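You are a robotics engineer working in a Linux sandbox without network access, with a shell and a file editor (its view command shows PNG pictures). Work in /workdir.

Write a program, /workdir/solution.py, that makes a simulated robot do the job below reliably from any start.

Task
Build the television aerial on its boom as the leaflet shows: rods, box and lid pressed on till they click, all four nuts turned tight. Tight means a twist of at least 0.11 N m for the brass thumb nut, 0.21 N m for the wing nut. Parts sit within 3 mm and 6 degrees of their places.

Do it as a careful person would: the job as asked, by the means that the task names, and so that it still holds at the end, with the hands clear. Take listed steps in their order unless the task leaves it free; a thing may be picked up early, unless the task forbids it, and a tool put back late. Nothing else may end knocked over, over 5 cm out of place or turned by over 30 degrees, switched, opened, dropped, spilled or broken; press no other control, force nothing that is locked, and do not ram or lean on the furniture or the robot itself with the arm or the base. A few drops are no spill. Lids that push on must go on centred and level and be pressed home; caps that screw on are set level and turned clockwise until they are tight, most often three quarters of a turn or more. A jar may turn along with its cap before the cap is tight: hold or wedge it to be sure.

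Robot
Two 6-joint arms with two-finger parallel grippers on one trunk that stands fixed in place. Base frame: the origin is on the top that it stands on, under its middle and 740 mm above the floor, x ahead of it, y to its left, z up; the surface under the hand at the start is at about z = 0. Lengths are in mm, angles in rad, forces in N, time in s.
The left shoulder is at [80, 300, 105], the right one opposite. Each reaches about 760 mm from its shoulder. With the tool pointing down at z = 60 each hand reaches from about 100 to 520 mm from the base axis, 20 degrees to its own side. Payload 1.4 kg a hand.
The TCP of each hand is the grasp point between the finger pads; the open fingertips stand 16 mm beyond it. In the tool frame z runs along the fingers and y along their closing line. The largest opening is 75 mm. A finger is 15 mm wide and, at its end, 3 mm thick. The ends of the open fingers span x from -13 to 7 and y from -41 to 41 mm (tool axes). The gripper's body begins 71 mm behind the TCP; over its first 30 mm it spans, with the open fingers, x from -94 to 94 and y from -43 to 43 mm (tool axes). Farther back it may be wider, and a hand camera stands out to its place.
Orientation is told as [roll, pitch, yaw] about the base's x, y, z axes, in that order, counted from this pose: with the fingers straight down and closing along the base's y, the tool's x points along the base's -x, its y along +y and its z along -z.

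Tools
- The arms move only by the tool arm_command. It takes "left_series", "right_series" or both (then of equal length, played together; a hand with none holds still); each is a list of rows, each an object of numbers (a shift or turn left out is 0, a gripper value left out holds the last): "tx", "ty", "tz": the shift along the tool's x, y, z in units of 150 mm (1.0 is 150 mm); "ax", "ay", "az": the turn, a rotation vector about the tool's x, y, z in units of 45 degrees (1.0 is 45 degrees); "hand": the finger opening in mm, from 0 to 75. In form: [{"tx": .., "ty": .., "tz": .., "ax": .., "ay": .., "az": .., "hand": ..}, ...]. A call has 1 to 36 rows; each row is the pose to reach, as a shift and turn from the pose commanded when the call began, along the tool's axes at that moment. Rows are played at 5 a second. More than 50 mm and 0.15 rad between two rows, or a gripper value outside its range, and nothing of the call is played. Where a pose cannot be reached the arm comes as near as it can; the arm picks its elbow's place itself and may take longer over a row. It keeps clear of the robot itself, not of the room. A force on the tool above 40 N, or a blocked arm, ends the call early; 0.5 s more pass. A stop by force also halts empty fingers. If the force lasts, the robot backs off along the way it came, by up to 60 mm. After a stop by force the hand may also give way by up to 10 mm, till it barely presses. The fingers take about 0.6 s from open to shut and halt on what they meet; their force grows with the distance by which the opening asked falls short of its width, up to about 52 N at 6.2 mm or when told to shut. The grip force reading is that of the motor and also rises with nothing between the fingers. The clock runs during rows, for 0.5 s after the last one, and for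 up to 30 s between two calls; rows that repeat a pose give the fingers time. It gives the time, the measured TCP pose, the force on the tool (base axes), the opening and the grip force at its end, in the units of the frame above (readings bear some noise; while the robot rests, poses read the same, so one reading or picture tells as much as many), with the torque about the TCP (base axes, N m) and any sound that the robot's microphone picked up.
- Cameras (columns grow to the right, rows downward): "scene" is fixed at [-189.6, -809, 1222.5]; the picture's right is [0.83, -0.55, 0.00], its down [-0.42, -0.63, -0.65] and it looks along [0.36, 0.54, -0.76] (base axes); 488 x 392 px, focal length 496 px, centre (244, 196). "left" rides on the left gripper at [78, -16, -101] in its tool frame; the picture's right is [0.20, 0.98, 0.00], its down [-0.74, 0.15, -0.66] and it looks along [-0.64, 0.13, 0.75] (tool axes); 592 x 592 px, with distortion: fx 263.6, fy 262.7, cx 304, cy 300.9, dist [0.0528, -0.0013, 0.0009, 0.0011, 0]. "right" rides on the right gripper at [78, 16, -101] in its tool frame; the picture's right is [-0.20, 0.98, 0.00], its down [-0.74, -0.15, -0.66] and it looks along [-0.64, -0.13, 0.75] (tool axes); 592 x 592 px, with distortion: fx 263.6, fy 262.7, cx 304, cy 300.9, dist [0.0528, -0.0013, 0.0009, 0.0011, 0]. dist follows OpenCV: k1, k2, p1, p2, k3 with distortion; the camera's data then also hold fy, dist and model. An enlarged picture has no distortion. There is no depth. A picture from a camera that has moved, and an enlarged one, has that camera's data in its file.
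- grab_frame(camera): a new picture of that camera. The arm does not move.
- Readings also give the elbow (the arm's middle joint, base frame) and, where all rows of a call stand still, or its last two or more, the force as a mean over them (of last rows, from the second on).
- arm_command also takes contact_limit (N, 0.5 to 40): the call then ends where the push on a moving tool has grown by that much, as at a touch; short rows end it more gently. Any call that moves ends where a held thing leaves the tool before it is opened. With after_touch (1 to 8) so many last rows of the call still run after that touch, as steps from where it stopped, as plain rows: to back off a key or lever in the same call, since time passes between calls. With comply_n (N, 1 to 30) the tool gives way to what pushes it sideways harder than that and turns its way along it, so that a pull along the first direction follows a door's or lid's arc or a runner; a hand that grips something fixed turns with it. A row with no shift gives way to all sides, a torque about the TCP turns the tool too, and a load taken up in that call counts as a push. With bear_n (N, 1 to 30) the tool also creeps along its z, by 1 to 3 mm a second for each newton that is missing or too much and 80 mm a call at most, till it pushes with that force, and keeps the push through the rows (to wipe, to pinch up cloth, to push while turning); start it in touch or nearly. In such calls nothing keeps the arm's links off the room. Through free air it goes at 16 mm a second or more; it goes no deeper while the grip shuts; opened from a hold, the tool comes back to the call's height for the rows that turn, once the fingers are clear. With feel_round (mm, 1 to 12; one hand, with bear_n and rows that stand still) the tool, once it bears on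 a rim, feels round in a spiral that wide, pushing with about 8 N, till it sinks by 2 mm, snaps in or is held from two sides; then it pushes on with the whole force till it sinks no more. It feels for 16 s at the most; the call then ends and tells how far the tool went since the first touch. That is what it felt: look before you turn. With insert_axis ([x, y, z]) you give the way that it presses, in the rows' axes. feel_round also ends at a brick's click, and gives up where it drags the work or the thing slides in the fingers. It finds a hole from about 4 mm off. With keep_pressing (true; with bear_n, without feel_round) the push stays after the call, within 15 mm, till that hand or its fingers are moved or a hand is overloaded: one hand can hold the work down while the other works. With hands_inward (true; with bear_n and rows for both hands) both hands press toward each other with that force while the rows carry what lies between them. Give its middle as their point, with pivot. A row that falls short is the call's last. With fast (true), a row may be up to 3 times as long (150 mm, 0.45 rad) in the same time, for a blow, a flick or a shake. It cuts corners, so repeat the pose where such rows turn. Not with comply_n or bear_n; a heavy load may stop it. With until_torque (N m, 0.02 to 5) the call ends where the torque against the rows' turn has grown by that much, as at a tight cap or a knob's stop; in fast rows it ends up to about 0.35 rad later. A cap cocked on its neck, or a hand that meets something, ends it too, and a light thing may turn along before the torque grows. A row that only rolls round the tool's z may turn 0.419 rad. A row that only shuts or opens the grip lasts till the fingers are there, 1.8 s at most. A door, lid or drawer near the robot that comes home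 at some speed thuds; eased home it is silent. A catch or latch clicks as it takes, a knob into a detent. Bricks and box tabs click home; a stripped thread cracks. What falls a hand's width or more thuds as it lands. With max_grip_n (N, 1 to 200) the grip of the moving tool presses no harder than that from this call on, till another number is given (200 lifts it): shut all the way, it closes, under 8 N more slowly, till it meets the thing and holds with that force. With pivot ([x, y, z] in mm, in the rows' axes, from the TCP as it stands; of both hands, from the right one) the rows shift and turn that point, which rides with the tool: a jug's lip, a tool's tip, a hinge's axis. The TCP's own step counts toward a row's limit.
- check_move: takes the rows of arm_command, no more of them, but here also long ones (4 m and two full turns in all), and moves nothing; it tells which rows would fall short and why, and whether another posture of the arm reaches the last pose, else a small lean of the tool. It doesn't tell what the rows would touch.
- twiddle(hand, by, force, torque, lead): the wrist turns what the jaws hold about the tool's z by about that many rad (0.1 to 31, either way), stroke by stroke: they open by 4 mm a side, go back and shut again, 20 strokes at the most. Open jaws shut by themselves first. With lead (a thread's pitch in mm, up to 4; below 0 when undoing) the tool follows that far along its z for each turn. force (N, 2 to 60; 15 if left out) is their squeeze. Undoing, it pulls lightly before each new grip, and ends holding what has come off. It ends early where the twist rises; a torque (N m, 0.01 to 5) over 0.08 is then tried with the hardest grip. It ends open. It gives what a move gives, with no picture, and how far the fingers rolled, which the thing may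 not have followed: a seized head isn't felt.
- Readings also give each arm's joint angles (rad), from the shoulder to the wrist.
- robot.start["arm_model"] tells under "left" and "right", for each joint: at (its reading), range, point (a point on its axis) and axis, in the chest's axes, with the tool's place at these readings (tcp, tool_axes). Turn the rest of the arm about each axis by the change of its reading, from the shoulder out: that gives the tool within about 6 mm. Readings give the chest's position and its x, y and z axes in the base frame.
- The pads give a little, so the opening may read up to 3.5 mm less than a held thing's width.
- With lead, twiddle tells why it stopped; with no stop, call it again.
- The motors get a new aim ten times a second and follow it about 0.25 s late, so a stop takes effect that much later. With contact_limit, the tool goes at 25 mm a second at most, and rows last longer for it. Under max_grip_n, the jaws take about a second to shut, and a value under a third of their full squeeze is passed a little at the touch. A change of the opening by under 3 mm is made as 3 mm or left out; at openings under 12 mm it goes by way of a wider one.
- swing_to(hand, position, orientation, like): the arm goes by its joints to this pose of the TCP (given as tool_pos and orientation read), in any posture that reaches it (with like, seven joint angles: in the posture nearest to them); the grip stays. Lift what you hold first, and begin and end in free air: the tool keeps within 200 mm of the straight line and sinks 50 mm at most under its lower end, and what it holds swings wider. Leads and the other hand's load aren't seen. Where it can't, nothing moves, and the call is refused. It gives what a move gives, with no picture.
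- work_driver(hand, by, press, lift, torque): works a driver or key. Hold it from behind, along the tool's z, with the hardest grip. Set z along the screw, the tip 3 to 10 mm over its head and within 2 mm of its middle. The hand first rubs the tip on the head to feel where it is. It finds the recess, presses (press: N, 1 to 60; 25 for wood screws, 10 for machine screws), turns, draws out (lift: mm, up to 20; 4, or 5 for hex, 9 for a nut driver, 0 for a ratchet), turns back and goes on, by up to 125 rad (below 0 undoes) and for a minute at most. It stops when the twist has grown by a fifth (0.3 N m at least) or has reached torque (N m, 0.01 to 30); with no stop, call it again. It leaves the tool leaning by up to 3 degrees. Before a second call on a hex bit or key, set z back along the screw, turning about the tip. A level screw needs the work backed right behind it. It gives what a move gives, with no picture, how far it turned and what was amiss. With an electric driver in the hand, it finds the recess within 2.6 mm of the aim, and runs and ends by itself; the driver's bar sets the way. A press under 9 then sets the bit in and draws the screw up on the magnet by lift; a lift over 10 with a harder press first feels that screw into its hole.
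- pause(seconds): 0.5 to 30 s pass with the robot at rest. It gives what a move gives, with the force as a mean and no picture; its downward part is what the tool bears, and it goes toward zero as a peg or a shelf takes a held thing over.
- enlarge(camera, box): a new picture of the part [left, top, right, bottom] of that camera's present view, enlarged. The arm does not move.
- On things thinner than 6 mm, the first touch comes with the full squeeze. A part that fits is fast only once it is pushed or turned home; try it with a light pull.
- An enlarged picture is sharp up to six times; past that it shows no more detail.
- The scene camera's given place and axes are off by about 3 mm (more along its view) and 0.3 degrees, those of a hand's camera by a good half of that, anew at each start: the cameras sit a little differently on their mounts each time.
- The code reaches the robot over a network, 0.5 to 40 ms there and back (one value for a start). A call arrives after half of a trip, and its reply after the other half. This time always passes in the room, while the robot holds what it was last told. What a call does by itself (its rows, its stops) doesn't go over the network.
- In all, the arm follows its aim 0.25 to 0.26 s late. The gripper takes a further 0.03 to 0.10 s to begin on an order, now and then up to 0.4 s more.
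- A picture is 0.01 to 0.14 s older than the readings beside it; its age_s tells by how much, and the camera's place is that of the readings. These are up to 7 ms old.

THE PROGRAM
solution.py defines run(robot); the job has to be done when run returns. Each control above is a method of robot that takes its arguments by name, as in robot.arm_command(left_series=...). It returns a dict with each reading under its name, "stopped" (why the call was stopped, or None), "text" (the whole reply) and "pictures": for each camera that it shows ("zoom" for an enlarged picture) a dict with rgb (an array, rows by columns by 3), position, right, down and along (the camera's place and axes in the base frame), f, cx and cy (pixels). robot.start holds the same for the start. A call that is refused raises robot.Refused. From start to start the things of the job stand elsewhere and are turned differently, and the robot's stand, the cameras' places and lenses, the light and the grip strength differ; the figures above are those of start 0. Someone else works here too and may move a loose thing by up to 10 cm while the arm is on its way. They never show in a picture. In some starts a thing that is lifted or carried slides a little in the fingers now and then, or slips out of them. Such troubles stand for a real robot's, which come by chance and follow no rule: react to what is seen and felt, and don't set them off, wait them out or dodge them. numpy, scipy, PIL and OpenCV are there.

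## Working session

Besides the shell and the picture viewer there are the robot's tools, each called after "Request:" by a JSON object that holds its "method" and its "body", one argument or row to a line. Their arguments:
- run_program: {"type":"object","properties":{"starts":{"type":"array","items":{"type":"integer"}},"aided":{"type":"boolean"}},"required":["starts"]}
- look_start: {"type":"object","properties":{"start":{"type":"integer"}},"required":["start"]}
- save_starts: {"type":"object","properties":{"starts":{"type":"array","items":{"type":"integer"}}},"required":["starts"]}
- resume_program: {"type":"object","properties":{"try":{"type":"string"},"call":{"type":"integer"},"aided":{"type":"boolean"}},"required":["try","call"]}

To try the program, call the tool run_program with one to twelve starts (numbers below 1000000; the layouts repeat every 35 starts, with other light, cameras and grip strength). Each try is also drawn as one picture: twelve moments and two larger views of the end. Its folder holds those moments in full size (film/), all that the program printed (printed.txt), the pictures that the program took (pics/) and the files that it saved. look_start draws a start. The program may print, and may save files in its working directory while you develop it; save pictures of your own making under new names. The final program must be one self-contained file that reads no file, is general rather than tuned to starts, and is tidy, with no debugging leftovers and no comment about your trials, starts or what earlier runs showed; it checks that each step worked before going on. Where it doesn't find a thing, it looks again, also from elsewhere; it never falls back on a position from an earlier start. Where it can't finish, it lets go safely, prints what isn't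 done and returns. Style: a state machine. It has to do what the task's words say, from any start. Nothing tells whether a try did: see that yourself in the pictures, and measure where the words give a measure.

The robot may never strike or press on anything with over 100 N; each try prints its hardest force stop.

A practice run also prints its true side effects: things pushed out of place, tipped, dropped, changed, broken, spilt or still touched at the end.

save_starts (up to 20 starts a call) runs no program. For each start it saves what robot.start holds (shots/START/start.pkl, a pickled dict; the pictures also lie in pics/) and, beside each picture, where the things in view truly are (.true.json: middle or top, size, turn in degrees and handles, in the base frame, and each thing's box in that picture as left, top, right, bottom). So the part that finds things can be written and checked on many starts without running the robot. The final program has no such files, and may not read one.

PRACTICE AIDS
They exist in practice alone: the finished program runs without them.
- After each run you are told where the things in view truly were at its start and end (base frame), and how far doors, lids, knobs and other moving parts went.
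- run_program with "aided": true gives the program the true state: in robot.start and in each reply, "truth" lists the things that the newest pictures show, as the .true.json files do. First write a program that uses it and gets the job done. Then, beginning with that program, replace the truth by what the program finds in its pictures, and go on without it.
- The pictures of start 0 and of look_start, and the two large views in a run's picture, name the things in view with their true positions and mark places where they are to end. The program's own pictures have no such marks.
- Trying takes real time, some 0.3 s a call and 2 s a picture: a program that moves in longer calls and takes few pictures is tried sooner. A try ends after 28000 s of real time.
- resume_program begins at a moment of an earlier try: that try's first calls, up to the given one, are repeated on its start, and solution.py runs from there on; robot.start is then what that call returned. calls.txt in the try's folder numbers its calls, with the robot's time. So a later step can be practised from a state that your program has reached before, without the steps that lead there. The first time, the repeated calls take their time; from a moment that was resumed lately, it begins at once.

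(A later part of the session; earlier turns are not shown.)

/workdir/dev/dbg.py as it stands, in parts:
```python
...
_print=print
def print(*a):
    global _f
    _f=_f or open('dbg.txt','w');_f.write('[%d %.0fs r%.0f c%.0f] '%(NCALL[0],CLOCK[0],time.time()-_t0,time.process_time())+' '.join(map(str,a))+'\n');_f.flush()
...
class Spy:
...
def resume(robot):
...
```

```bash
cd /workdir; cat src/i_grasp.py
```

```text
# ---------------------------------------------------------------------------
# Grasps, and chains of them that bring a part from where it lies to its seat
# ---------------------------------------------------------------------------

SLACK = 7.0                                  # between each open finger and the part
HOVER = 55.0                                 # how far behind a grasp the hand stops to look


@dataclass(eq=False)
class Grasp:
    pose: np.ndarray        # the tool, in the part's frame
    width: float
    cost: float             # 0 for a sure grasp
    mounts: bool = False    # whether the part can be put in its seat with it


def closing_axes(axis, angle):
    """Tool axes that close along this axis, pointing down (or along y) and then turned about it."""
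    way = rot(axis * angle * DEG) @ (Y if axis[2] else -Z)
    return np.array([cross(axis, way), axis, way]).T


def pinches(axis, width, spot, beyond, angles, cost=0.0, mounts=False):
    """Grasps whose fingertips reach so far beyond a spot, from these directions (degrees)."""
    return [Grasp(pose(spot, closing_axes(axis, angle)) @ shift(0, 0, beyond - TIP), width,
                  cost + mounts * abs(angle) / 60, mounts) for angle in angles]


def scoops(rest, axis, width, spot, tilts, cost=0.0):
    """Grasps of a spot that lies so low that the fingertips have to go right down to the table."""
    grasps, tips = [], fingers(width).points
    for sign, tilt in itertools.product((1, -1), tilts):
        R = closing_axes(unit(sign * (rest[:3, :3] @ axis) * (1, 1, 0)), tilt)
        heights = tips @ R[2]
        foot = np.average(tips @ R.T, 0, np.exp(heights.min() - heights))
        grasps.append(Grasp(inv(rest) @ pose((*(carry(rest, spot) - foot)[:2], 0.3 - heights.min()), R), width, cost))
    return grasps


def span(kind, G, margin=0.5):
    """How far to either side of the tool the part reaches, where the fingers pass."""
    x, y, z = carry(inv(G), kind.fine_skin).T
    between = y[(z < TIP + margin) & (x < 5.7 + margin) & (x > 0.9 * (z - TIP) - 5.1 - margin)]
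    return np.abs(between).max(initial=0)


def rod_grasps(half):
    around = np.arange(0, 360, 15)
    grasps = pinches(Y, 16, (0, 0, 8), 3, (-30, -20, -10, 0, 10, 20, 30), mounts=True)
    grasps += pinches(Y, 16, (0, 0, 8), 4, (-45, 45), 0.3)
    grasps += pinches(X, 24, (0, 0, 5), -3.5, [s * a for s in (1, -1) for a in (38, 43, 48, 53, 128, 135, 142)], 0.2)
    for s in (1, -1):
        grasps += pinches(X * s, 24, (0, 0, 15.5), 3, around[4:9], 0.4) + pinches(X * s, 24, (0, 0, -5.5), 3, around[16:21], 0.4)
        for axis, x in itertools.product((Y, Z), (26, half - 16)):
            grasps += pinches(axis, 6, (s * x, 0, 5), 4, [a for a in around if abs(math.cos(a * DEG)) > 0.65], 0.5 + x / 100)
    return grasps


def grasp_table():
    upright, tilted, around = (-30, -20, -10, 0, 10, 20, 30), (-48, -40, 40, 48), np.arange(0, 360, 15)
    table = {
        ROD: rod_grasps(64), REFLECTOR: rod_grasps(115),
        BLOCK: pinches(X, 18, (0, 0, 7), 4, upright, mounts=True) + pinches(X, 18, (0, 0, 7), 3, (150, 180, 210), 0.3)
        + [g for y in (26, -26) for axis, width in ((X, 20), (Z, 22))
           for g in pinches(axis, width, (0, y, 11), 5, (*around, -50, 50), 0.5)]
        + [g for y in (26, -26) for g in pinches(X, 20, (0, y, 16), 4, (-52, -48, 48, 52), 0.8)]
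        + pinches(Y, 72, (0, 0, 11), 4, around, 2),
        STRAP: pinches(X, 18, (0, 0, 14), 6, upright, mounts=True) + pinches(X, 18, (0, 0, 14), 5, tilted, 0.2)
        + pinches(X, 18, (0, 0, 12), 2, (150, 180, 210), 0.3) + pinches(Y, 72, (0, 0, 2), 4, around, 2),
        WING_NUT: pinches(X, 30, (0, 0, 17.5), 3.5, (0,), mounts=True) + pinches(X, 30, (0, 0, 17.5), 4, around, 0.3)
        + [g for rest in WING_NUT.rests[1:] for g in scoops(rest, X, 30, (0, 0, 17.5), (-47, -44, -30, -15, 0, 15, 30, 36, 38), 0.3)],
        BASE: pinches(Y, 35.6, (0, 0, 7), 2.6, (-8, 0, 8), mounts=True) + pinches(Y, 43, (0, 0, 1.5), 5, around, 0.5)
        + pinches(X, 47.8, (0, 0, 17), 3, around, 1) + pinches(X, 23.6, (0, 0, -7), 3, around, 1),
        DIPOLE: [g for s in (1, -1) for g in pinches(Y * s, 13.8, (0, 0, 22), 5, upright, mounts=True)
                 + pinches(Y * s, 13.8, (0, 0, 22), 5, tilted, 0.3) + pinches(X * s, 23.6, (0, 0, 23), 5, around, 0.5)
                 + pinches(X * s, 23.6, (0, 0, 4), 3, around, 0.8)],
        BOARD: pinches(Y, 14.4, (0, 0, 7), 2.5, (-20, -10, 0, 10, 20), mounts=True)
        + pinches(Y, 14.4, (0, 0, 8), 2, (-48, -40, -30, 30, 40, 48), 0.4) + pinches(X, 12, (0, 0, 8), 2, upright + tilted, 0.4)
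        + pinches(X, 58, (0, 0, 1), 4, around, 1) + pinches(Y, 22, (0, 0, 1), 4, around, 1),
        THUMB_NUT: pinches(X, 14, (0, 0, 17), 6.5, (0,), mounts=True) + pinches(X, 14, (0, 0, 9), 3, (*around, -40, 40), 0.3),
        LID: pinches(Y, 43, (0, 0, 30), 2.5, (0,), mounts=True) + pinches(Y, 43, (0, 0, 20), 5, around, 0.3)
        + pinches(Z, 35, (0, 0, 17.5), -8, around, 0.5)}
    return {kind: [g for g in grasps if 0 < span(kind, g.pose) < g.width / 2 + 0.6] for kind, grasps in table.items()}


GRASPS = grasp_table()


def opening_for(width):
    return min(75, round(width + 2 * SLACK))


def awkwardness(margin):
    """The cost of a posture with this margin to the joints' ends."""
    return np.where(margin > 0.004, np.clip(1 - margin / 0.15, 0, 1) ** 2, np.inf)


def from_above(T, rise=30.0, back=HOVER):
    """The poses that a hand passes as it comes to T along itself, and leaves upward."""
    return np.array([T, T @ shift(0, 0, -15), T @ shift(0, 0, -back), shift(0, 0, rise) @ T])


def from_the_side(T):
    """The poses that a hand passes as it comes to T and leaves it along itself."""
    return np.array([T @ shift(0, 0, -back) for back in (0, 8, 16, 28, 40, HOVER)])


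def access_cost(around, poses, opening):
    """How awkward it is to take the open hand through these poses, with the camera's view free at the first."""
    q, margin = around.arm.solve(poses)
    cost = awkwardness(margin.min(0))
    able = np.isfinite(cost)
    tips = around.tight.clearance(hand_points(opening)[0], poses[:, able]).min(0)
    bulk = around.bulk_clearance(q[:, able], poses[:, able], opening).min(0)
    blind = around.tight.clearance(np.linspace((70, 0, -102), (8, 0, -4), 14), poses[0, able]) < 0
    cost[able] += np.where((tips > 0) & (bulk > 3), np.clip(1 - bulk / 14, 0, 1) ** 2 + blind, np.inf)
    return cost


def setting_down(kind, rest, G, width, lenient=False):
    """The pose in which a part that is held so can be let go to settle at a rest, and the risk of that.

    The part is tilted about the closing line if the hand would meet the table otherwise; leniently, also raised a little."""
    tips, body = hand_points(opening_for(width))
    rock = (kind.rock if rest is kind.rests[0] else 0.001) + 3.1 * DEG * lenient
    axis, tilts = (rest @ G)[:3, 1], sorted(np.arange(-45, 46, 3) * DEG, key=abs)
    least, most = -kind.leeway(rest, -axis) - 3.1 * DEG * lenient, kind.leeway(rest, axis) + 3.1 * DEG * lenient
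    for bold, drop, tilt in itertools.product((False, True), (0, 1.5, 3.5) if lenient else (0,), tilts):
        if (abs(tilt) > rock and least < tilt < most) if bold else abs(tilt) <= rock:
            P = turn(axis, tilt) @ rest
            P[2, 3] += drop - kind.underside(P)
            if carry(P @ G, tips)[:, 2].min() > 0 and carry(P @ G, body)[:, 2].min() > 5:
                return P, 2 * (abs(tilt) + 0.1 * drop + bold)
    return None, 0.0


@functools.lru_cache(None)
def hands_at_rests(kind):
    """For each rest: the grasps that clear the table, as their numbers, tool poses and the risks of letting go."""
    table = []
    for rest in kind.steady_rests:
        rows = []
        for (i, grasp), twin in itertools.product(enumerate(GRASPS[kind]), kind.twins[::1 + len(kind.twins) // 8]):
            P, risk = setting_down(kind, rest, twin @ grasp.pose, grasp.width)
            if P is not None:
                rows.append((i, P @ twin @ grasp.pose, risk))
        table.append([np.array(column) for column in zip(*rows)])
    return table


@dataclass
class Hold:
    """One way to put a hand round a part."""
    arm: Arm
    grasp: Grasp            # None for shut fingers that push the part
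    tool: np.ndarray
    opening: int
    cost: float
    way: np.ndarray = None  # along which they push it
    off: np.ndarray = None  # along which they come and go

    @property
    def hover(self):
        """Where the hand stops to look."""
        return self.tool @ shift(0, 0, -HOVER) if self.grasp else pose(self.off) @ self.tool @ shift(0, 0, -20)

    def follow(self, part, P):
        """The part has been found at a new pose: move the hold with it, but not into the table."""
        part.pose, self.tool = P, P @ inv(part.pose) @ self.tool
        floor = np.clip(part.kind.underside(P), -3 * self.arm.height_doubt, 3)
        self.tool[2, 3] += max(0.0, floor + 0.3 - carry(self.tool, hand_points(self.opening)[0])[:, 2].min())


class Planner:
    """Finds the cheapest chain of grasps from where a part lies to its seat, setting it down between them.

    A table of costs has a column for each arm and grasp.  The costs at the places for setting down
    are first guessed from the arms' reach, and worked out in full where a chain makes use of them."""
    REGRASP = 1.2
    SKEWS = [(yaw, side) for yaw in (0, 15, -15, 30, -30, 42, -42) for side in (0, 10, -10)]

    def __init__(self, cell, part, seat):
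        self.cell, self.part, self.kind, self.seat = cell, part, part.kind, seat
        self.grasps = GRASPS[part.kind]
        self.around = [cell.obstacles(arm, part) for arm in cell.arms]
        self.own = np.tile([grasp.cost for grasp in self.grasps], 2)
        self.last = self.row(self.holds(seat.pose(cell.boom), [grasp.mounts for grasp in self.grasps], self.SKEWS[:1],
                                        functools.partial(from_above, rise=seat.entry + 8, back=20)))
        self.places, self.checked = [], set()
        self.put = self.take = np.zeros((0, len(self.own)))

    def row(self, holds):
        return np.array([holds[column].cost if column in holds else np.inf for column in range(len(self.own))])

    def best_holds(self, numbers, tools, widths, costs, access=from_above):
        """Of these tool poses, the best for each arm and grasp."""
        holds, openings = {}, np.array([opening_for(width) for width in widths])
        costs = costs + self.cell.mistrust(tools)
        for (k, around), opening in itertools.product(enumerate(self.around), np.unique(openings).tolist()):
            chosen = np.flatnonzero(openings == opening)
            stretch = np.maximum(np.linalg.norm(tools[chosen, :2, 3] - around.arm.base[:2], axis=1) - 510, 0) / 70
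            for j, cost in zip(chosen, access_cost(around, access(tools[chosen]), opening) + costs[chosen] + stretch):
                column = k * len(self.grasps) + numbers[j]
                if cost < (holds[column].cost if column in holds else np.inf):
                    holds[column] = Hold(around.arm, self.grasps[numbers[j]], tools[j], opening, cost)
        return holds

    def holds(self, P, allowed, skews, access=from_above):
        """The holds of the part at a pose.  A hand that comes askew squares the part as it shuts."""
        options = []
        for i, twin in itertools.product(np.flatnonzero(allowed), self.kind.twins):
            grasp = self.grasps[i]
            T = P @ twin @ grasp.pose
            pinch, level_way = carry(T, (0, 0, TIP - 4)), unit(cross(T[:3, 1], Z))
            for yaw, side in skews if T[2, 2] < -0.5 else ():
                tool = pose(pinch, rot(Z * yaw * DEG) @ rot(level_way * side * DEG)) @ pose(-pinch) @ T
                options.append((i, tool, abs(yaw) / 25 + abs(side) / 12))
        if not options:
            return {}
        numbers, tools, costs = (np.array(column) for column in zip(*options))
        able = np.max([around.arm.solve(tools)[1] for around in self.around], axis=0) > 0
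        able &= (tools[:, 2, :3] @ hand_points(20)[1].T).min(1) + tools[:, 2, 3] > 0
        widths = np.array([max(self.grasps[i].width, 2 * span(self.kind, inv(P) @ T) if cost and ok else 0)
                           for i, T, cost, ok in zip(numbers, tools, costs, able)])
        able &= (widths < 58) | (costs == 0)
        widths = np.where(costs > 0, 4 * np.ceil(widths / 4), widths)
        return self.best_holds(numbers[able], tools[able], widths[able], costs[able], access)

    def free_spots(self):
        """Roomy spots of the table, within easy reach."""
        heights = self.around[0].tight
        room = cv2.distanceTransform((heights.cells[::5, ::5] == 0).astype(np.uint8), cv2.DIST_L2, 3) * 5
        xy = np.stack(np.mgrid[:room.shape[0], :room.shape[1]], -1) * 5 + heights.CORNER
        reach = np.min([np.abs(np.linalg.norm(xy - arm.base[:2], axis=2) - 290) for arm in self.cell.arms], axis=0)
        (near, _), (right, left) = WORK_AREA
        x, y = np.moveaxis(xy - self.cell.boom[:2, 3], -1, 0)
        room = np.minimum(room, np.maximum(np.abs(x) - np.where(np.abs(y - 130) < 80, 130, 80), np.abs(y) - 300))
        merit = np.minimum(room, 80) * (reach < 125) * (x > near + 50) * (y > right + 50) * (y < left - 50) - reach / 8
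        for place in self.cell.failed_places:
            merit[np.linalg.norm(xy - place[:2, 3], axis=2) < 60] = 0
        spots = []
        while len(spots) < 12 and merit.max() > 20:
            spots.append(xy.reshape(-1, 2)[np.argmax(merit)])
            merit[np.linalg.norm(xy - spots[-1], axis=2) < 75] = 0
        return spots

    def add_places(self):
        """Add poses for setting the part down, with hopeful costs."""
        frames = [shift(*spot, 0) @ turn(Z, yaw * DEG) for spot in self.free_spots() for yaw in range(0, 360, 30)]
        for number, (rest, columns) in enumerate(zip(self.kind.rests, hands_at_rests(self.kind))):
            fits = [F for F in frames if self.around[0].loose.clearance(self.kind.skin, F @ rest) > -0.5]
            if not (columns and fits):
                continue
            numbers, tools, risks = columns
            T = np.array(fits)[:, None] @ tools
            put, take = np.full((2, len(fits), len(self.own)), np.inf)
            for k, around in enumerate(self.around):
                costs = awkwardness(around.arm.solve(T @ shift(0, 0, -HOVER / 2))[1])
                for j, column in enumerate(k * len(self.grasps) + numbers):
                    put[:, column] = np.minimum(put[:, column], costs[:, j] + risks[j])
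                    take[:, column] = np.minimum(take[:, column], costs[:, j] + (np.inf if risks[j] else 0))
            ends = np.array([self.part.core, self.seat.pose(self.cell.boom)[:3, 3]])
            self.places += [(F, number, np.linalg.norm(ends - F[:3, 3], axis=1).sum() / 1500) for F in fits]
            self.put, self.take = np.r_[self.put, put], np.r_[self.take, take]

    def check(self, index):
        """Work out the costs at one place in full."""
        frame, number, _ = self.places[index]
        numbers, tools, risks = hands_at_rests(self.kind)[number]
        widths = np.array([self.grasps[i].width for i in numbers])
        self.put[index] = self.row(self.best_holds(numbers, frame @ tools, widths, risks))
        self.take[index] = np.where(np.isfinite(self.take[index]), self.put[index], np.inf)
        self.checked.add(index)

    def values(self):
        """The cost of the rest of the chain: from each hold, and from each place."""
        held, fixed = self.last, self.REGRASP + np.array([place[2] for place in self.places])
        for _ in range(4):
            lying = fixed + (self.take + self.own + held).min(1)
            held = np.minimum(self.last, (self.put + lying[:, None]).min(0, initial=np.inf))
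        return held, lying

    def chain(self, first):
        """The cheapest chain that begins with these costs: its cost, its first column, and its places."""
        while True:
            held, lying = self.values()
            column = start = np.argmin(first + held)
            cost, places = first[start] + held[start], []
            while np.isfinite(cost) and held[column] < self.last[column] and len(places) < 5:
                places.append(np.argmin(self.put[:, column] + lying))
                column = np.argmin(self.take[places[-1]] + self.own + held)
            if self.checked.issuperset(places):
                return cost, start, places
            for index in set(places) - self.checked:
                self.check(index)

    def first_hold(self):
        """The cost of the chain, and the hold to begin it with, or None if there is no chain."""
        best = (math.inf, None)
        for skews, enough in ((self.SKEWS[:1], self.REGRASP), (self.SKEWS[:1], 4.4), (self.SKEWS, math.inf)):
            if enough > self.REGRASP and not self.places:
                self.add_places()
            holds = self.holds(self.part.pose, np.ones(len(self.grasps)), skews)
            cost, column, _ = self.chain(self.row(holds) + self.own)
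            if cost < best[0]:
                best = cost, holds[column]
            if best[0] < enough:
                break
        return best

    def destination(self, arm, G, width, opening):
        """Where best to set down the part, which is held so: the part's pose there, or None."""
        if not self.places:
            self.add_places()
        around = self.around[self.cell.arms.index(arm)]
        frames, numbers = np.array([place[0] for place in self.places]), np.array([place[1] for place in self.places])
        costs, poses = np.full(len(frames), np.inf), frames.copy()
        for (number, rest), twin in itertools.product(enumerate(self.kind.steady_rests), self.kind.twins):
            P, risk = setting_down(self.kind, rest, twin @ G, width, True)
            if P is not None:
                chosen = np.flatnonzero(numbers == number)
                tools = frames[chosen] @ P @ twin @ G
                cost = access_cost(around, from_above(tools), opening) + risk
                better = chosen[cost < costs[chosen]]
                poses[better], costs[chosen] = frames[better] @ P @ twin, np.minimum(costs[chosen], cost)
        while True:
            total = costs + self.values()[1]
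            best = np.argmin(total)
            if best in self.checked or total[best] == np.inf:
                return poses[best] if total[best] < np.inf else None
            self.check(best)


class Pusher:
    """Finds where the shut fingers can stand, beside a part or on it, to push it to a handier spot.

    They come from above, or else from the side and under what covers the part."""

    def __init__(self, cell, part, beneath):
        self.cell, self.part, self.beneath, self.dice = cell, part, beneath, np.random.default_rng(len(cell.looks))
        self.balance, self.skin = carry(part.pose, part.kind.balance) * (1, 1, 0), carry(part.pose, part.kind.skin)
        self.access = from_the_side if beneath else from_above
        self.around = [cell.obstacles(arm, part, Hollows if beneath else Heights) for arm in cell.arms]
        self.crowd = cell.obstacles(cell.arms[0], part).loose
        self.body, self.wide_body = (Heights(solids_of(part.kind.shape, part.pose), margin) for margin in (1, 5))
        self.tips = hand_points(0)[0][hand_points(0)[0][:, 2] > -25]

    def badness(self, way):
        """Of the spot that this way leads to: for being far, near or crowded."""
        far = min(norm(self.balance + way - arm.base) for arm in self.cell.arms)
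        rings = np.vstack([circle(self.balance + way, Z, self.part.kind.spread + r) for r in (3, 16, 35)])
        return max(far - 450, 200 - far, 0) / 60 + 4 * np.mean(self.crowd.above(rings) < 0)

    def ways(self, gain):
        """The free ways that lead to spots which are handier by this gain."""
        ways = [length * rot(Z * angle * DEG) @ X for angle in range(0, 360, 15) for length in (35, 60, 90)]
        return [way for way in ways if self.badness(way) < self.badness(0) - gain
                and self.around[0].tight.above(self.skin * (1, 1, 0) + np.linspace(15 * unit(way), way, 8)[:, None]).min() >= 0]

    def stands(self, around, count=3000):
        """Tool poses, drawn at random, at which the fingertips can be set down near the part; and their costs."""
        swing, lean, roll = self.dice.uniform((-1, 0, -1.9), (1, 1.1, 1.9), (count, 3)).T
        heading = math.atan2(*(self.balance - around.arm.base)[1::-1])
        T = np.tile(np.eye(4), (count, 1, 1))
        T[:, :3, :3] = turns_about(2, heading + swing) @ turns_about(1, -lean) @ turns_about(2, roll) @ DOWN
        T[:, :3, 3] = self.dice.choice(self.skin, count) + self.dice.normal(0, 9, (count, 3)) - TIP * T[:, :3, 2]
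        T[:, 2, 3] -= self.wide_body.clearance(self.tips, T) - 0.5
        costs = access_cost(around, self.access(T), 0) + lean / 2 + self.cell.mistrust(T)
        if self.beneath:
            costs[self.wide_body.clearance(self.tips, self.access(T)).min(0) < 0] = np.inf
        return T[costs < np.inf], costs[costs < np.inf]

    def slip_cost(self, T, way):
        """For the risk that the part does not follow: least where the fingers catch it in line with its middle."""
        ends = T[:, :3, 3] + TIP * T[:, :3, 2]
        caught = self.body.clearance(self.tips, pose(12 * unit(way)) @ T) < -4
        on_top = (np.abs(self.body.above(ends[:, None] + circle((0, 0, 0), Z, 3.5, 8)) - 3).max(1) < 4) & (ends[:, 2] > 7)
        aside = np.abs((ends - self.balance) @ cross(Z, unit(way))) / (3 + 0.5 * self.part.kind.spread)
        return np.where(caught, 0, np.where(on_top, 1.5, np.inf)) + aside

    def find(self, gain):
        """The best hold for pushing, or None."""
        best, ways = None, self.ways(gain)
        for draws, around in itertools.product(range(25), self.around):
            if not ways or best and draws > 2:
                break
            T, costs = self.stands(around)
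            for way in ways if len(T) else ():
                totals = costs + self.slip_cost(T, way) + self.badness(way)
                few = [i for i in np.argsort(totals)[:12] if totals[i] < (best.cost if best else np.inf)]
                passed = np.concatenate([self.access(pose(share * way) @ T[few]) for share in (0.25, 0.5, 0.75, 1)])
                for i, cost in zip(few, access_cost(around, passed, 0)):
                    if totals[i] + cost < (best.cost if best else np.inf):
                        off = -35 * T[i, :3, 2] if self.beneath else max(25, self.skin[:, 2].max() + 8) * Z
                        best = Hold(around.arm, None, T[i], 0, totals[i] + cost, way, off)
        return best
```

```bash
cd /workdir; cat dev/mr.py dev/dbg.py dev/build.py; cat dev/tr.sh dev/l.sh; ls runs/037_start9 | head -50
```

```text
def run(robot):
    robot=Spy(robot)
    try:
        if CK: job,state=resume(robot)
        else: job=Job(robot);state=job.set_up
        job.run(state)
    except Exception:
        print(traceback.format_exc());raise
    _print('done',sum(s.done for s in job.seats),'of 19; cpu %.0f'%time.process_time())
# ---- dev harness
import pickle,time,os,sys,traceback
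_f=None;_t0=time.time();NCALL=[0];CLOCK=[0];PICN=[0];TRUTH={}
_print=print
def print(*a):
    global _f
    _f=_f or open('dbg.txt','w');_f.write('[%d %.0fs r%.0f c%.0f] '%(NCALL[0],CLOCK[0],time.time()-_t0,time.process_time())+' '.join(map(str,a))+'\n');_f.flush()
np.set_printoptions(precision=2,suppress=True,linewidth=200)
class Spy:
    def __init__(s,robot): s.r=robot;s.start=robot.start;s.Refused=robot.Refused
    def __getattr__(s,n):
        f=getattr(s.r,n)
        def g(**k):
            NCALL[0]+=1
            r=f(**k);CLOCK[0]=r.get('clock',CLOCK[0])
            TRUTH['now']=r.get('truth') or TRUTH.get('now')
            extra={a:b for a,b in r.items() if a not in s.start and a not in('truth','pictures','text','stopped','taken') and not any(w in a for w in('mean','allow a turn','times; it','stops so far'))}
            if r.get('stopped') or extra: print('   !',n,r.get('stopped'),extra)
            return r
        return g
def mm(d): return np.r_[d[:3],d[3:]/DEG].round(2)
def snap(name,view,items,blockers=()):
    im=view.rgb.copy()
    for j,(shape,T) in enumerate(items):
        line=outline(shape,T,view,blockers,260)
        if len(line.points)<2: continue
        uv,n,sc=trace(line,T,view);w=np.hypot(.25*sc,.7);off,cl=edge_offsets(view,uv,n,w)
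        for u,g in zip(uv,cl*(np.abs(off)<1.2*w)): cv2.circle(im,(int(u[0]*16),int(u[1]*16)),20,((0,255,0),(0,255,255))[j%2] if g>.5 else (255,0,0),-1,cv2.LINE_AA,4)
    PICN[0]+=1;cv2.imwrite('d%04d_%03d_%s.jpg'%(NCALL[0],PICN[0],name.replace(' ','_')),im[...,::-1])
ARMF='mount friction droop slack motors q pose opening force aim aim_known hand errors'.split()
def save(cell,name,**extra):
    d=dict(n=NCALL[0],arms=[{k:getattr(a,k) for k in ARMF} for a in cell.arms],boom=cell.boom,leaflet=cell.leaflet,active=cell.arms.index(cell.active) if cell.active else None,
      parts=[dict(vars(p),kind=p.kind.name) for p in cell.parts],extra=extra,looks=cell.looks,failed=cell.failed_holds)
    pickle.dump(d,open('ck%04d_%s.pkl'%(NCALL[0],name.replace(' ','_')),'wb'))
    if not os.path.exists('start.pkl'): pickle.dump({k:v for k,v in cell.robot.start.items()},open('start.pkl','wb'))
def restore(robot,path,make):
    d=pickle.load(open(path,'rb'));now=robot.start;robot.start=pickle.load(open(os.path.dirname(path)+'/start.pkl','rb'));NCALL[0]=d['n']
    cell=make(robot)
    for a,s in zip(cell.arms,d['arms']):
        a.__dict__.update(s)
        if int(path.split('/')[-2][:3])<=37: a.errors[6:9]-=a.foot_shift-a.errors[6:9]
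    cell.looks=d.get('looks',[]);cell.failed_holds=d.get('failed',[]);cell.surveyed=True;cell.boom,cell.leaflet=d['boom'],d['leaflet'];cell.active=None if d['active'] is None else cell.arms[d['active']]
    K={k.name:k for k in KINDS+(UNKNOWN,)};cell.parts=[Part(**dict(p,kind=K[p['kind']])) for p in d['parts']]
    return cell,d['extra']
def listing(cell):
    for p in sorted(cell.parts,key=lambda p:p.kind.name): print('    ',p.kind.name,p.core.round(1),'tilt %.0f score %.2f'%(math.degrees(math.acos(np.clip(p.pose[2,2],-1,1))),p.score),'M'*p.mounted)
def _wrap(cls,name,after):
    f=getattr(cls,name)
    def g(self,*a,**k):
        r=f(self,*a,**k);after(self,r,*a,**k);return r
    setattr(cls,name,g)
_seek=seek;LAST=[]
def seek(*a,**k):
    r=_seek(*a,**k);LAST.append((a[0],r,a[2],a[4] if len(a)>4 else ()));del LAST[:-4];return r
HELD=[0,0]
def _ex(self,ok,view,starts,*a):
    own=min((inv(t@self.grasp.pose)@self.G for t in self.kind.twins),key=lambda M:norm(rotvec(M[:3,:3])))
    HELD[:]=[round(LAST[-1][1].score,2),mm(gap(np.eye(4),own)).round(1)]
    if len(starts)>1 or not ok: print('  held',self.kind.name,ok,[round(l[1].score,2) for l in LAST[-len(starts):]],'G',HELD[1],'gap',self.arm.opening)
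    if len(starts)>1 or not ok: snap('held_'+self.kind.name,view,[(self.kind.shape,self.part.pose)],[self.hand()])
_wrap(Load,'examine',_ex)
def _fg(self,ok,view,*a):
    print('  look',*HELD,'guide',round(LAST[-1][1].score,2),mm(gap(self.seat.pose(self.cell.boom),self.seat.pose(self.boom)))[:3].round(1),'off',mm(self.offset()).round(1),tr(self.cell,self.load.part))
    l=LAST[-1];snap('guide_'+self.load.kind.name,view,[(l[0],l[1].pose),(self.load.kind.shape,self.load.part.pose)],[self.load.hand()])
_wrap(Fitter,'find_boom',_fg)
_refind=refind
def refind(part,view,blockers,floor):
    r=_refind(part,view,blockers,floor);print('  refind',part.kind.name,round(r.score,2),'moved',mm(gap(part.pose,r.pose)),'vs rest',mm(gap(part.kind.settled(r.pose,floor),r.pose))[2:5]);snap('hover_'+part.kind.name,view,[(part.kind.shape,r.pose)],blockers);return r
def state(arm,*a):
    print(*a,'p',arm.pose[:3,3].round(1),'F',arm.force,'aim-m',((arm.aim-arm.motors)*1e3).round(),'gap',arm.opening)
def true(cell,part):
    c=part.core-[cell.boom[0,3]-330,0,0];ts=[t for t in TRUTH.get('now') or [] if t['name'].split()[-1]==part.kind.name.split()[-1] or part.kind.name in t['name']]
    return {k:v for k,v in min(ts,key=lambda t:norm(np.subtract(t['centre'],c))).items() if k not in('name','box','size')} if ts else None
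def tr(cell,part):
    t=true(cell,part);return '' if not t else 'T%s %d %d'%([int(x) for x in t['centre']],t['yaw'],t['tilt'])
_hf=Hold.follow
def _hold_follow(self,part,P):
    print('  hold.follow',mm(gap(part.pose,P)),'floor',carry(P,part.kind.shape.points)[:,2].min().round(1),'score',round(LAST[-1][1].score,2) if LAST else '');_hf(self,part,P)
Hold.follow=_hold_follow
_st=Arm.settle
def _settle(self,T,*a):
    b=mm(gap(T,self.pose));n=NCALL[0];_st(self,T,*a);print('  settled',b[:3],'->',mm(gap(T,self.pose)),'calls',NCALL[0]-n,'F',self.force)
Arm.settle=_settle
def quiet():
    global snap
    snap=lambda *a,**k:0
def _wind(self,r,turns,**k): print('  wind %.2f'%turns[-1],r,'z %.1f'%self.nut[2,3],'roll %.2f'%self.arm.roll(self.arm.q),'M',self.twist(),'F',self.arm.force)
_wrap(Winder,'wind',_wind)
def _regrip(self,r,*a): print('  regrip',a,round(LAST[-1][1].score,2),mm(gap(self.grasp.pose,self.G)),'z %.1f'%self.nut[2,3],'gap',self.arm.opening,true(self.cell,self.seat.part))
_wrap(Winder,'regrip',_regrip)
_tw=Winder.tighten
def _tighten(self):
    T=[];f=self.twist;self.twist=lambda:(T.append(f()),T[-1])[1]
    r=_tw(self);del self.twist;print('  tighten %.2f'%r,T);return r
Winder.tighten=_tighten
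def _press(self,r,T): state(self,'  pressed',r,self.heard)
_wrap(Arm,'press',_press)

def _missed(self,r,across,axes=(1,1)): print('  MISS',np.round(across,1),axes)
_wrap(Search,'missed',_missed)
def _fas(self,r,arm,seat,T):
    print('  at_seat',None if r is None else mm(gap(np.eye(4),r)).round(1),[round(l[1].score,2) for l in LAST]);l=LAST[-1];snap('seat_'+seat.kind.name,l[2],[(seat.kind.shape,l[1].pose)],l[3])
_wrap(Hands,'find_at_seat',_fas)
def _fh(self,r): print('  chain',self.kind.name,self.part.core.round(),'tilt %d'%math.degrees(math.acos(np.clip(self.part.pose[2,2],-1,1))),'cost %.2f'%r[0],*((r[1].arm.side,'w',r[1].grasp.width,'z',r[1].tool[:3,2].round(2),'M'*r[1].grasp.mounts) if r[1] else ()))
_wrap(Planner,'first_hold',_fh)
def _pf(self,h,gain): print('  pull',self.beneath,h and (h.arm.side,h.tool[:3,3].round(),h.tool[:3,2].round(2),'way',h.way.round(),round(h.cost,2)))
_wrap(Pusher,'find',_pf)
def _de(self,P,*a): print('  dest',None if P is None else (P[:3,3].round().tolist(),round(math.degrees(math.acos(np.clip(P[2,2],-1,1))))))
_wrap(Planner,'destination',_de)
_no=Cell.notice
def _notice(self,arm,view,without=None):
    before=list(self.parts);_no(self,arm,view,without)
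    new=[p for p in self.parts if p not in before];gone=[p for p in before if p not in self.parts]
    if new or gone:
        if self.surveyed: print('  notice',*['+%s%s %.2f'%(p.kind.name,p.core.round().astype(int),p.score) for p in new],*['-%s%s'%(p.kind.name,p.core.round().astype(int)) for p in gone])
        snap('notice',view,[(p.kind.shape,p.pose) for p in new+gone])
Cell.notice=_notice
def _state(name):
    f=getattr(Job,name)
    def g(self):
        c=self.cell
        if name in('choose','fit','search','look_round','recover'):
            l=self.load;ix=lambda p:c.parts.index(p) if p in c.parts else None
            save(c,name+'_'+(self.part.kind.name if self.part else ''),state=name,seats=[(ix(s.part),s.fixed,s.done) for s in self.seats],seat=self.seats.index(self.seat) if self.seat else None,
                 part=ix(self.part),lost=self.part and (self.part.kind.name,self.part.pose),at_seat=self.at_seat,load=l and dict(G=l.G,grasp=GRASPS[l.kind].index(l.grasp),opening=l.opening,width=l.width,origin=l.origin))
        print('>',name,self.part.kind.name if self.part else '')
        r=f(self)
        if name=='survey': listing(c)
        if name=='set_up': print('boom',c.boom[:3,3],'leaflet',c.leaflet[:3,3])
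        if name=='calibrate': print('boom',c.boom[:3,3])
        if name in('tick_off','put_down'): print('  true',tr(c,self.part))
        return r
    g.__name__=name;setattr(Job,name,g)
if 'Job' in globals():
    for _n in 'set_up calibrate survey search look_round choose approach push pick put_down put_back fit press release screw check_seat tick_off recover recover_load finish report'.split(): _state(_n)
def resume(robot):
    cell,e=restore(robot,CK,Hands);job=Job(robot);job.cell=cell;S=job.seats;K={k.name:k for k in KINDS+(UNKNOWN,)}
    if 'seats' not in e:
        for s in S[:sum(p.mounted for p in cell.parts)]: s.done=True
        return job,job.choose
    for s,(i,f,d) in zip(S,e['seats']): s.part,s.fixed,s.done=None if i is None else cell.parts[i],f,d
    job.seat=None if e['seat'] is None else S[e['seat']];job.at_seat=e['at_seat']
    job.part=cell.parts[e['part']] if e['part'] is not None else e['lost'] and Part(K[e['lost'][0]],e['lost'][1])
    if e['load']:
        l=e['load'];job.hold=Hold(cell.active,GRASPS[job.part.kind][l['grasp']],l['origin'],l['opening'],0);job.load=Load(cell,job.part,job.hold)
        job.load.G,job.load.width,job.load.origin=l['G'],l['width'],l['origin'];job.planner=Planner(cell,job.part,job.seat);job.fitter=Fitter(cell,job.load,job.seat);job.fitter.can_reach()
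    return job,getattr(job,e['state'])
import glob,sys
main=sys.argv[1] if len(sys.argv)>1 else None
parts=[open(f).read() for f in sorted(glob.glob('/workdir/src/[a-z]_*.py')) if not(main and '/z_' in f and 'NOZ' in open(main).read())]
if main:
    parts.append(open('/workdir/dev/dbg.py').read())
    parts.append('CK=%r\n'%(glob.glob('/workdir/runs/'+sys.argv[2]+'*')[0] if len(sys.argv)>2 else None))
    if len(sys.argv)>2: print(parts[-1])
    parts.append(open(main).read())
src=''.join(parts).rstrip()+'\n';compile(src,'solution.py','exec')
open('/workdir/solution.py','w').write(src)
#!/bin/bash
# tr.sh run : troubles only
for d in /workdir/runs/$1*; do echo "== $(basename $d) $(tail -1 $d/dbg.txt | cut -c1-50) MISS $(grep -c MISS $d/dbg.txt) picks $(grep -c '> pick' $d/dbg.txt)"; sed 's/^\[\([0-9]*\) [^]]*\]/\1/; s/  */ /g' $d/dbg.txt | grep -E '^[0-9]+ [a-z_]+: |thud|crack|Traceback' | sed 's/; the commanded.*//; s/stopped in row [0-9]* ([a-z]* hand)://; s/the fingers/fingers/; s/ the / /g; s/; nothing moved//' | cut -c1-100 | uniq -f1 -c | sed 's/^ *1 //; s/^ *\([0-9]*\) \([0-9]* [a-z]\)/x\1 \2/' | head -${2:-24} | tr '\n' '|'; echo; done
#!/bin/bash
# l.sh run [from to] : compact log
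sed 's/^\[\([0-9]*\) [^]]*\]/\1/; s/  */ /g; s/; the commanded pose is now the measured one//g; s/{.stopped in row.*//; s/\[ /[/g; s/ \]/]/g; s/\. / /g; s/\.\]/]/g' /workdir/runs/$1/dbg.txt | grep -v "None {.stops so far.: .[^}]*}" | awk -v a=${2:-0} -v b=${3:-99999} '$1>=a && $1<=b' | cut -c1-${W:-170}
calls.txt
ck0148_choose_.pkl
ck0148_look_round_clamp_block.pkl
ck0158_choose_clamp_block.pkl
ck0158_look_round_clamp_block.pkl
ck0161_choose_clamp_block.pkl
ck0161_look_round_clamp_block.pkl
ck0164_choose_clamp_block.pkl
ck0164_look_round_clamp_block.pkl
ck0167_choose_clamp_block.pkl
ck0167_look_round_clamp_block.pkl
ck0173_choose_clamp_block.pkl
ck0173_look_round_clamp_block.pkl
ck0176_choose_clamp_block.pkl
ck0176_look_round_clamp_block.pkl
ck0188_choose_clamp_block.pkl
ck0188_look_round_clamp_block.pkl
ck0191_choose_clamp_block.pkl
ck0191_look_round_clamp_block.pkl
ck0194_choose_clamp_block.pkl
ck0194_look_round_clamp_block.pkl
ck0203_choose_clamp_block.pkl
ck0203_look_round_clamp_block.pkl
ck0206_choose_clamp_block.pkl
ck0206_look_round_clamp_block.pkl
ck0209_choose_clamp_block.pkl
ck0209_look_round_clamp_block.pkl
ck0224_choose_clamp_block.pkl
ck0224_look_round_clamp_block.pkl
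ck0227_choose_clamp_block.pkl
ck0227_look_round_clamp_block.pkl
ck0230_choose_clamp_block.pkl
ck0230_look_round_clamp_block.pkl
ck0239_choose_clamp_block.pkl
ck0239_look_round_clamp_block.pkl
ck0242_choose_clamp_block.pkl
ck0242_look_round_clamp_block.pkl
ck0245_choose_clamp_block.pkl
ck0245_look_round_clamp_block.pkl
ck0257_choose_clamp_block.pkl
ck0257_look_round_clamp_block.pkl
ck0260_choose_clamp_block.pkl
ck0260_look_round_clamp_block.pkl
ck0263_choose_clamp_block.pkl
ck0263_look_round_clamp_block.pkl
ck0272_choose_clamp_block.pkl
ck0272_look_round_clamp_block.pkl
ck0275_choose_clamp_block.pkl
ck0275_look_round_clamp_block.pkl
ck0278_choose_clamp_block.pkl
```

```bash
cd /workdir; cat src/h_cell.py
```

```text
# ---------------------------------------------------------------------------
# The work place: both arms, what is known of the room, and where to look from
# ---------------------------------------------------------------------------

SIGHT_LINE = unit([-0.2, 0.0, 1.0])          # tool axes: the middle of what the hand leaves free of its picture


class Cell:
    """One arm works at a time, while the other is parked."""

    def __init__(self, robot):
        self.robot = robot
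        self.arms = [Arm(robot, "left"), Arm(robot, "right")]
        self.boom = self.leaflet = self.active = None
        self.parts, self.surveyed = [], False
        self.looks = []                       # what has been looked at, and from where
        self.failed_holds = []                # tool poses at which a part could not be taken
        self.failed_places = []               # where a part could not be set down
        self._maps = {}

    def loose(self):
        return [part for part in self.parts if not part.held and not part.mounted]

    def missing(self, kind):
        """Of how many parts of a kind it is not known where they are."""
        return kind.count - sum(part.kind is kind for part in self.parts)

    def doubtful(self):
        return [part for part in self.loose() if part.score < 0.6 or self.missing(part.kind) < 0]

    def forget(self, part):
        if part in self.parts:
            self.parts.remove(part)

    def mistrust(self, tools):
        """The cost of these tool poses for being near to ones that have not worked, or like them."""
        return sum(0.45 * (np.linalg.norm((tools - T)[:, :3] * (30, 30, 30, scale), axis=(1, 2)) < 20)
                   for T in self.failed_holds for scale in (1, 0.2))

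    def lying_at(self, seat):
        """The loose parts that would be hard to get at once this seat is filled."""
        cover = Heights(solids_of(seat.kind.shape, seat.pose(self.boom)), 22)
        return [part for part in self.loose() if part.kind is not UNKNOWN
                and cover.above(part.core * (1, 1, 0) + circle((0, 0, 0), Z, part.kind.spread)).min() < 0]

    def obstacles(self, arm, without=None, maps=Heights):
        things = [(part.kind.shape, part.pose) for part in self.parts if part is not without and not part.held]
        key = (arm.side, maps, self.surveyed, self.boom.tobytes(), b"".join(T.tobytes() for _, T in things))
        if key not in self._maps:
            if len(self._maps) > 5:
                del self._maps[next(iter(self._maps))]
            solids = [points for shape, T in things for points in solids_of(shape, T)]
            if not self.surveyed:
                solids += [carry(self.boom, slab(*WORK_AREA, 42)), carry(self.boom, slab((-30, 30), (170, 300), 88))]
            self._maps[key] = Obstacles(arm, solids + furniture(self.boom, self.leaflet), maps)
        return self._maps[key]

    def park_both(self):
        """From the start, before anything is known: up first, then out to the side."""
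        for arm in self.arms:
            arm.anchor()
            arm.follow(joint_path(arm, [arm.q, np.r_[arm.q[0], PARKED[1:]], PARKED], 36), free=True)

    def park(self):
        if self.active:
            self.travel(self.active, PARKED)
            self.active = None

    def travel(self, arm, goal, load=None, hand=None):
        """Take an arm through free air to a posture, with the points that it carries or with a new opening."""
        if self.active is not arm:
            self.park()
            self.active = arm
        for _ in range(3):
            arm.anchor()
            stopped = arm.follow(self.obstacles(arm).way_to(goal, max(arm.opening, hand or 0), load), free=True, hand=hand)
            if stopped:
                raise Trouble(f"the {arm.side} arm was stopped on its way: {stopped}")
            if arm.aim_known:
                return

    def viewpoints(self, arm, target, distance, rolls=(-1.6, -0.8, 0, 0.8, 1.6), leans=np.arange(-0.4, 1.0, 0.13),
                   side_leans=(-0.6, -0.3, 0, 0.3, 0.6)):
        """Postures from which the camera sees the target, each with the slant of its line of sight."""
        heading = math.atan2(*(target - arm.base)[1::-1])
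        R = np.array([tool_axes(heading, *angles) for angles in itertools.product(leans, rolls, side_leans)])
        rays = R @ SIGHT_LINE
        T = np.tile(np.eye(4), (len(R), 1, 1))
        T[:, :3, :3], T[:, :3, 3] = R, target - distance * rays - R @ arm.mount[:3, 3]
        q, margin = arm.solve(T)
        q, T, rays = q[margin > 0.05], T[margin > 0.05], rays[margin > 0.05]
        around = self.obstacles(arm)
        open_line = around.tight.above(target - np.arange(90, distance, 15)[:, None, None] * rays).min(0) > 0
        good = open_line & (around.far_clearance(q, T, 75) > 20)
        return q[good], np.arccos(-rays[good, 2])

    def face(self, target, distances):
        """Bring a camera to look at the target, from another side than before."""
        best, unlike = None, [place for seen, place in self.looks if norm(seen - target) < 60][-3:]
        for arm, distance in itertools.product(self.arms, distances):
            q, slant = self.viewpoints(arm, target, distance)
            if len(q):
                cost = slant + 0.08 * np.abs(q - arm.q).sum(1) + 0.15 * (arm is not self.active) + distance / 500
                rays = arm.pose_at(q)[:, :3, :3] @ SIGHT_LINE
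                for place in unlike:
                    cost += np.maximum(0, 0.6 - np.linalg.norm(rays - unit(target - place), axis=1)) * 3
                if best is None or cost.min() < best[0]:
                    best = cost.min(), arm, q[np.argmin(cost)]
        if best is None:
            raise NoWay("no camera can be brought to look there")
        _, arm, goal = best
        self.looks.append((target, carry(arm.pose_at(goal), arm.mount[:3, 3])))
        self.travel(arm, goal, hand=75)
        return arm

    def calibrate(self):
        """Look at the boom from postures that differ as much as they can, until the errors are known."""
        calibration = Calibration(self.arms, self.boom)
        for y in (240, -240, 160):
            arm = self.face(carry(self.boom, (0, y, 25)), (320, 370))
            if calibration.slide_along(arm, arm.look()):
                break
        for arm in self.arms:
            choices = np.vstack([self.viewpoints(arm, carry(self.boom, (0, y, 25)), distance, (-1.7, -0.8, 0, 0.8, 1.7),
                                                 np.arange(-0.3, 0.7, 0.15), (-0.4, 0, 0.4))[0]
                                 for y in (-230, -80, 80, 230) for distance in (215, 260)])
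            choices = choices[np.linspace(0, len(choices) - 1, 150).astype(int)]
            found, mounted = 0, False
            for _ in range(20):
                gains = []
                for q in choices:
                    A, noise = calibration.slopes(arm, q)
                    seen = np.linalg.inv(trust(0.3, (0.05, 0.4, 0.05)))
                    gains.append(np.linalg.slogdet(np.eye(6) + A @ calibration.covariance @ A.T @ np.linalg.inv(noise + seen))[1])
                goal, choices = choices[np.argmax(gains)], np.delete(choices, np.argmax(gains), 0)
                try:
                    self.travel(arm, goal)
                except NoWay:
                    continue
                mounted = mounted or mount_camera(arm)
                found += calibration.sight(arm, arm.look())
                self.boom = calibration.boom
                if found >= 8:
                    break
            else:
                raise Trouble(f"the {arm.side} camera does not find the boom")
        return calibration

    def tiles(self):
        """Middles of the squares in which the table is searched."""
        (near, far), (right, left) = WORK_AREA
        tiles = []
        for k, y in enumerate(np.linspace(left - 100, right + 100, 6)):
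            for x in np.linspace(near + 110, far - 110, 4)[::(-1) ** k]:
                middle = carry(self.boom, (x, y, 0))
                behind, beside, _ = carry(inv(self.leaflet), middle)
                if behind < 0 or abs(beside) > 160:
                    tiles.append(middle)
        return tiles

    def scan(self, place, distances=(300, 360, 430), half=130):
        """Look at a square of the table, if a camera can be brought there."""
        middle = place * (1, 1, 0)
        try:
            arm = self.face(middle, distances)
        except NoWay:
            return
        self.notice(arm, arm.look(middle + slab((-half, half), (-half, half), 0), 1.0))

    def look_again(self, part):
        """Find out anew what a thing is, from close by."""
        if part in self.parts:
            part.score = part.detail = 0.0
            self.scan(part.core, (200, 250, 320, 400), 85)

    def blockers(self, arm, without=None):
        """What may hide a thing from this arm's camera."""
        things = [(part.kind.shape, part.pose) for part in self.parts if part is not without and part.kind is not UNKNOWN
                  and (part.held or part.mounted)]
        return [(gripper(round(arm.opening)), arm.pose), (BOOM, self.boom), (STEP, self.boom)] + things

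    def assembly(self, without=None):
        """The boom with the parts that are on it, as one shape; and the nuts, whose turn is not known so well."""
        parts = [part for part in self.parts if part.mounted and part is not without]
        nuts = [part for part in parts if part.kind in (WING_NUT, THUMB_NUT)]
        items = [displaced(item, (inv(self.boom) @ part.pose)[:3, 3]) for part in parts if part not in nuts
                 for item in part.kind.shape.items]
        return Shape(*BOOM.items, *items), nuts

    def hidden_pixels(self, arm, view):
        """The pixels that show the robot or the leaflet."""
        lumps = [np.r_[circle((0, 0, 0), Z, 52), circle((-20, 0, 110), Z, 52)],
                 np.r_[circle((-20, 0, 110), Z, 35), circle((-150, 0, 400), Z, 45)]]
        for each in self.arms:
            x, y, _ = each.base
            places = np.r_[[each.base], each.chain(each.q)[1][1:4]]
            lumps += [slab((x - 42, x + 42), (y - 105, y + 105), 3)]
            lumps += [np.vstack([circle(a + (b - a) * t, axis, 48, 8) for axis in (X, Y, Z)])
                      for a, b in zip(places, places[1:]) for t in np.linspace(0, 1, 7)]
        lumps = [points for points in lumps if carry(inv(view.pose), points)[:, 2].min() > 20]
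        lumps += solids_of(gripper(round(arm.opening)), arm.pose)
        lumps += solids_of(LEAFLET, self.leaflet) + [carry(self.leaflet, slab((0, 190), (-215, 215), 0))]
        return cv2.dilate(view.cover(lumps), disc(view.f[0] / 55))

    def on_table(self, place, spare):
        """Whether a place lies in the work area, or no farther than this beyond its ends and clear of the neighbour."""
        (near, far), (right, left) = WORK_AREA
        x, y, _ = carry(inv(self.boom), place)
        beside_kit = y < NEIGHBOUR[1][1] + 12 and NEIGHBOUR[0][0] - 25 < x < NEIGHBOUR[0][1] + 25
        return near - 40 < x < far + min(spare, 0) and right - spare < y < left + spare and not beside_kit

    def floor(self, place):
        """The height of what a part lies on at this place: the table or the dipole's step."""
        return 6.0 if STEP.distance(carry(inv(self.boom), [(*place[:2], 3)]))[0] < 2 else 0.0

    def notice(self, arm, view, without=None):
        """Bring what is known of the loose parts up to date with a view."""
        hidden = self.hidden_pixels(arm, view)
        room = cv2.distanceTransform(np.pad(1 - hidden, 1), cv2.DIST_L2, 3)[1:-1, 1:-1]
        blockers = self.blockers(arm)

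        def detail_at(point, clear_mm):
            C = carry(inv(view.pose), point)
            u, v = np.clip(np.rint(view.pixels(C)), 0, view.size - 1).astype(int)
            detail, steep = view.f[0] / max(C[2], 1), view.pose[2, 3] - point[2] > 0.4 * norm(C)
            return detail if steep and C[2] > 40 and detail > 0.85 and room[v, u] > clear_mm * detail else 0.0

        for part in [part for part in self.loose() if part is not without]:
            detail = detail_at(part.core, 14)
            if detail and part.kind is UNKNOWN:
                self.parts.remove(part)
            elif detail > 0.5 * part.detail:
                found = fit_lying(part.kind, part.pose, view, blockers, self.floor(part.core), 3.5, askew=0.55)
                if found.score < 0.55 and found.seen > 50 or part.score < 0.6 and detail > part.detail:
                    self.parts.remove(part)
                elif found.seen > 50 and detail > 0.8 * part.detail:
                    part.pose, part.detail = found.pose, detail
        fixed = solids_of(BOOM, self.boom) + [s for p in self.parts if p.held or p.mounted for s in solids_of(p.kind.shape, p.pose)]
        fixed, wooden = (cv2.dilate(view.cover(solids), disc(view.f[0] / 100)) for solids in (fixed, solids_of(STEP, self.boom)))
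        for spot in find_spots(view, hidden | fixed, wooden):
            known = view.cover([s for part in self.parts for s in solids_of(part.kind.shape, part.pose)])
            detail = detail_at(spot.place, 12)
            if (not detail or not self.on_table(spot.place, 95) or spot.thickness > 70
                    or cv2.dilate(known, disc(4 * detail))[spot.middle[1], spot.middle[0]]):
                continue
            kinds = {kind: 1.0 if self.missing(kind) > 0 else 0.88 for kind in KINDS if kind.colour == spot.colour
                     and sum(part.kind is kind and (part.held or part.mounted) for part in self.parts) < kind.count}
            best = recognise(view, spot, kinds, blockers, self.floor(spot.place))
            if best and best.score > 0.5:
                self.admit(best, detail)
            elif self.on_table(spot.place, -25) and not self.floor(spot.place) and spot.thickness > 11:
                self.admit(Part(UNKNOWN, shift(*spot.place[:2], 0)), detail)

    def admit(self, part, detail):
        """Add a part that has been found, in place of older entries that cannot be true as well."""
        part.detail = detail
        if part.kind is not UNKNOWN:
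            for other in self.loose():
                if part.kind.shape.distance(carry(inv(part.pose), other.core)[None])[0] < 5:
                    self.parts.remove(other)
        self.parts.append(part)
```

```bash
cd /workdir; cat > dev/mp.py <<'EOF'
class Enough(BaseException): pass
def run(robot):
    robot=Spy(robot)
    try:
        job,state=resume(robot)
        n0=sum(s.done for s in job.seats);c0=NCALL[0]
        f=Job.choose
        def choose(self):
            if sum(s.done for s in self.seats)>=n0+MORE or NCALL[0]>c0+CALLS: raise Enough()
            return f(self)
        Job.choose=choose
        job.run(state)
    except Enough: pass
    except Exception:
        print(traceback.format_exc());raise
    _print('done',sum(s.done for s in job.seats),'of 19; cpu %.0f'%time.process_time())
MORE,CALLS=1,260
EOF
python dev/build.py dev/mp.py 037_start9/ck0148_choose
```

```text
CK='/workdir/runs/037_start9/ck0148_choose_.pkl'
```

Request:
{"method": "resume_program", "body": {
  "try": "037_start9",
  "call": 148,
  "aided": true
}}

```text
start 9: the program ran to its end; ended at 819 s after 268 calls; force stops 0; side effects: none; picture: runs/043_start9/film.png
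truly, at the start (base frame, mm): folded dipole middle [248.0, 252.0, 11.0], turned -20.0 degrees; matching board middle [487.0, 100.0, 7.0], turned -92.0 degrees; mast clamp block middle [687.0, 575.0, 11.0], turned -94.0 degrees; mast clamp strap middle [548.0, 672.0, 8.0], turned -118.0 degrees; short aerial rod middle [140.0, -186.0, 8.0], turned -103.0 degrees; short aerial rod middle [307.0, -183.0, 8.0], turned -1.0 degrees; short aerial rod middle [177.0, 86.0, 8.0], turned -95.0 degrees; short aerial rod middle [130.0, -102.0, 8.0], turned 83.0 degrees; short aerial rod middle [619.0, -47.0, 8.0], turned 76.0 degrees; short aerial rod middle [401.0, -166.0, 8.0], turned -34.0 degrees; short aerial rod middle [170.0, -22.0, 8.0], turned 104.0 degrees; short aerial rod middle [456.0, 248.0, 8.0], turned -175.0 degrees; long reflector rod middle [181.0, 580.0, 8.0], turned -73.0 degrees; junction box base middle [469.0, 536.0, 19.0], turned -153.0 degrees; junction box lid middle [455.0, 399.0, 18.0], turned -73.0 degrees; wing nut middle [406.0, 6.0, 5.0], turned 92.0 degrees
truly, at the end (base frame, mm): folded dipole middle [248.0, 252.0, 11.0], turned -20.0 degrees; matching board middle [487.0, 100.0, 7.0], turned -92.0 degrees; mast clamp block middle [196.0, 675.0, 11.0], turned 91.0 degrees; mast clamp strap middle [466.0, 697.0, 8.0], turned -122.0 degrees; short aerial rod middle [140.0, -186.0, 8.0], turned -103.0 degrees; short aerial rod middle [307.0, -183.0, 8.0], turned -1.0 degrees; short aerial rod middle [177.0, 86.0, 8.0], turned -95.0 degrees; short aerial rod middle [130.0, -102.0, 8.0], turned 83.0 degrees; short aerial rod middle [619.0, -47.0, 8.0], turned 76.0 degrees; short aerial rod middle [401.0, -166.0, 8.0], turned -34.0 degrees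; short aerial rod middle [170.0, -22.0, 8.0], turned 104.0 degrees; short aerial rod middle [456.0, 248.0, 8.0], turned -175.0 degrees; long reflector rod middle [181.0, 580.0, 8.0], turned -73.0 degrees; junction box base middle [469.0, 536.0, 19.0], turned -153.0 degrees; junction box lid middle [455.0, 399.0, 18.0], turned -73.0 degrees; wing nut middle [406.0, 6.0, 5.0], turned 92.0 degrees
done 0 of 19; cpu 98
```

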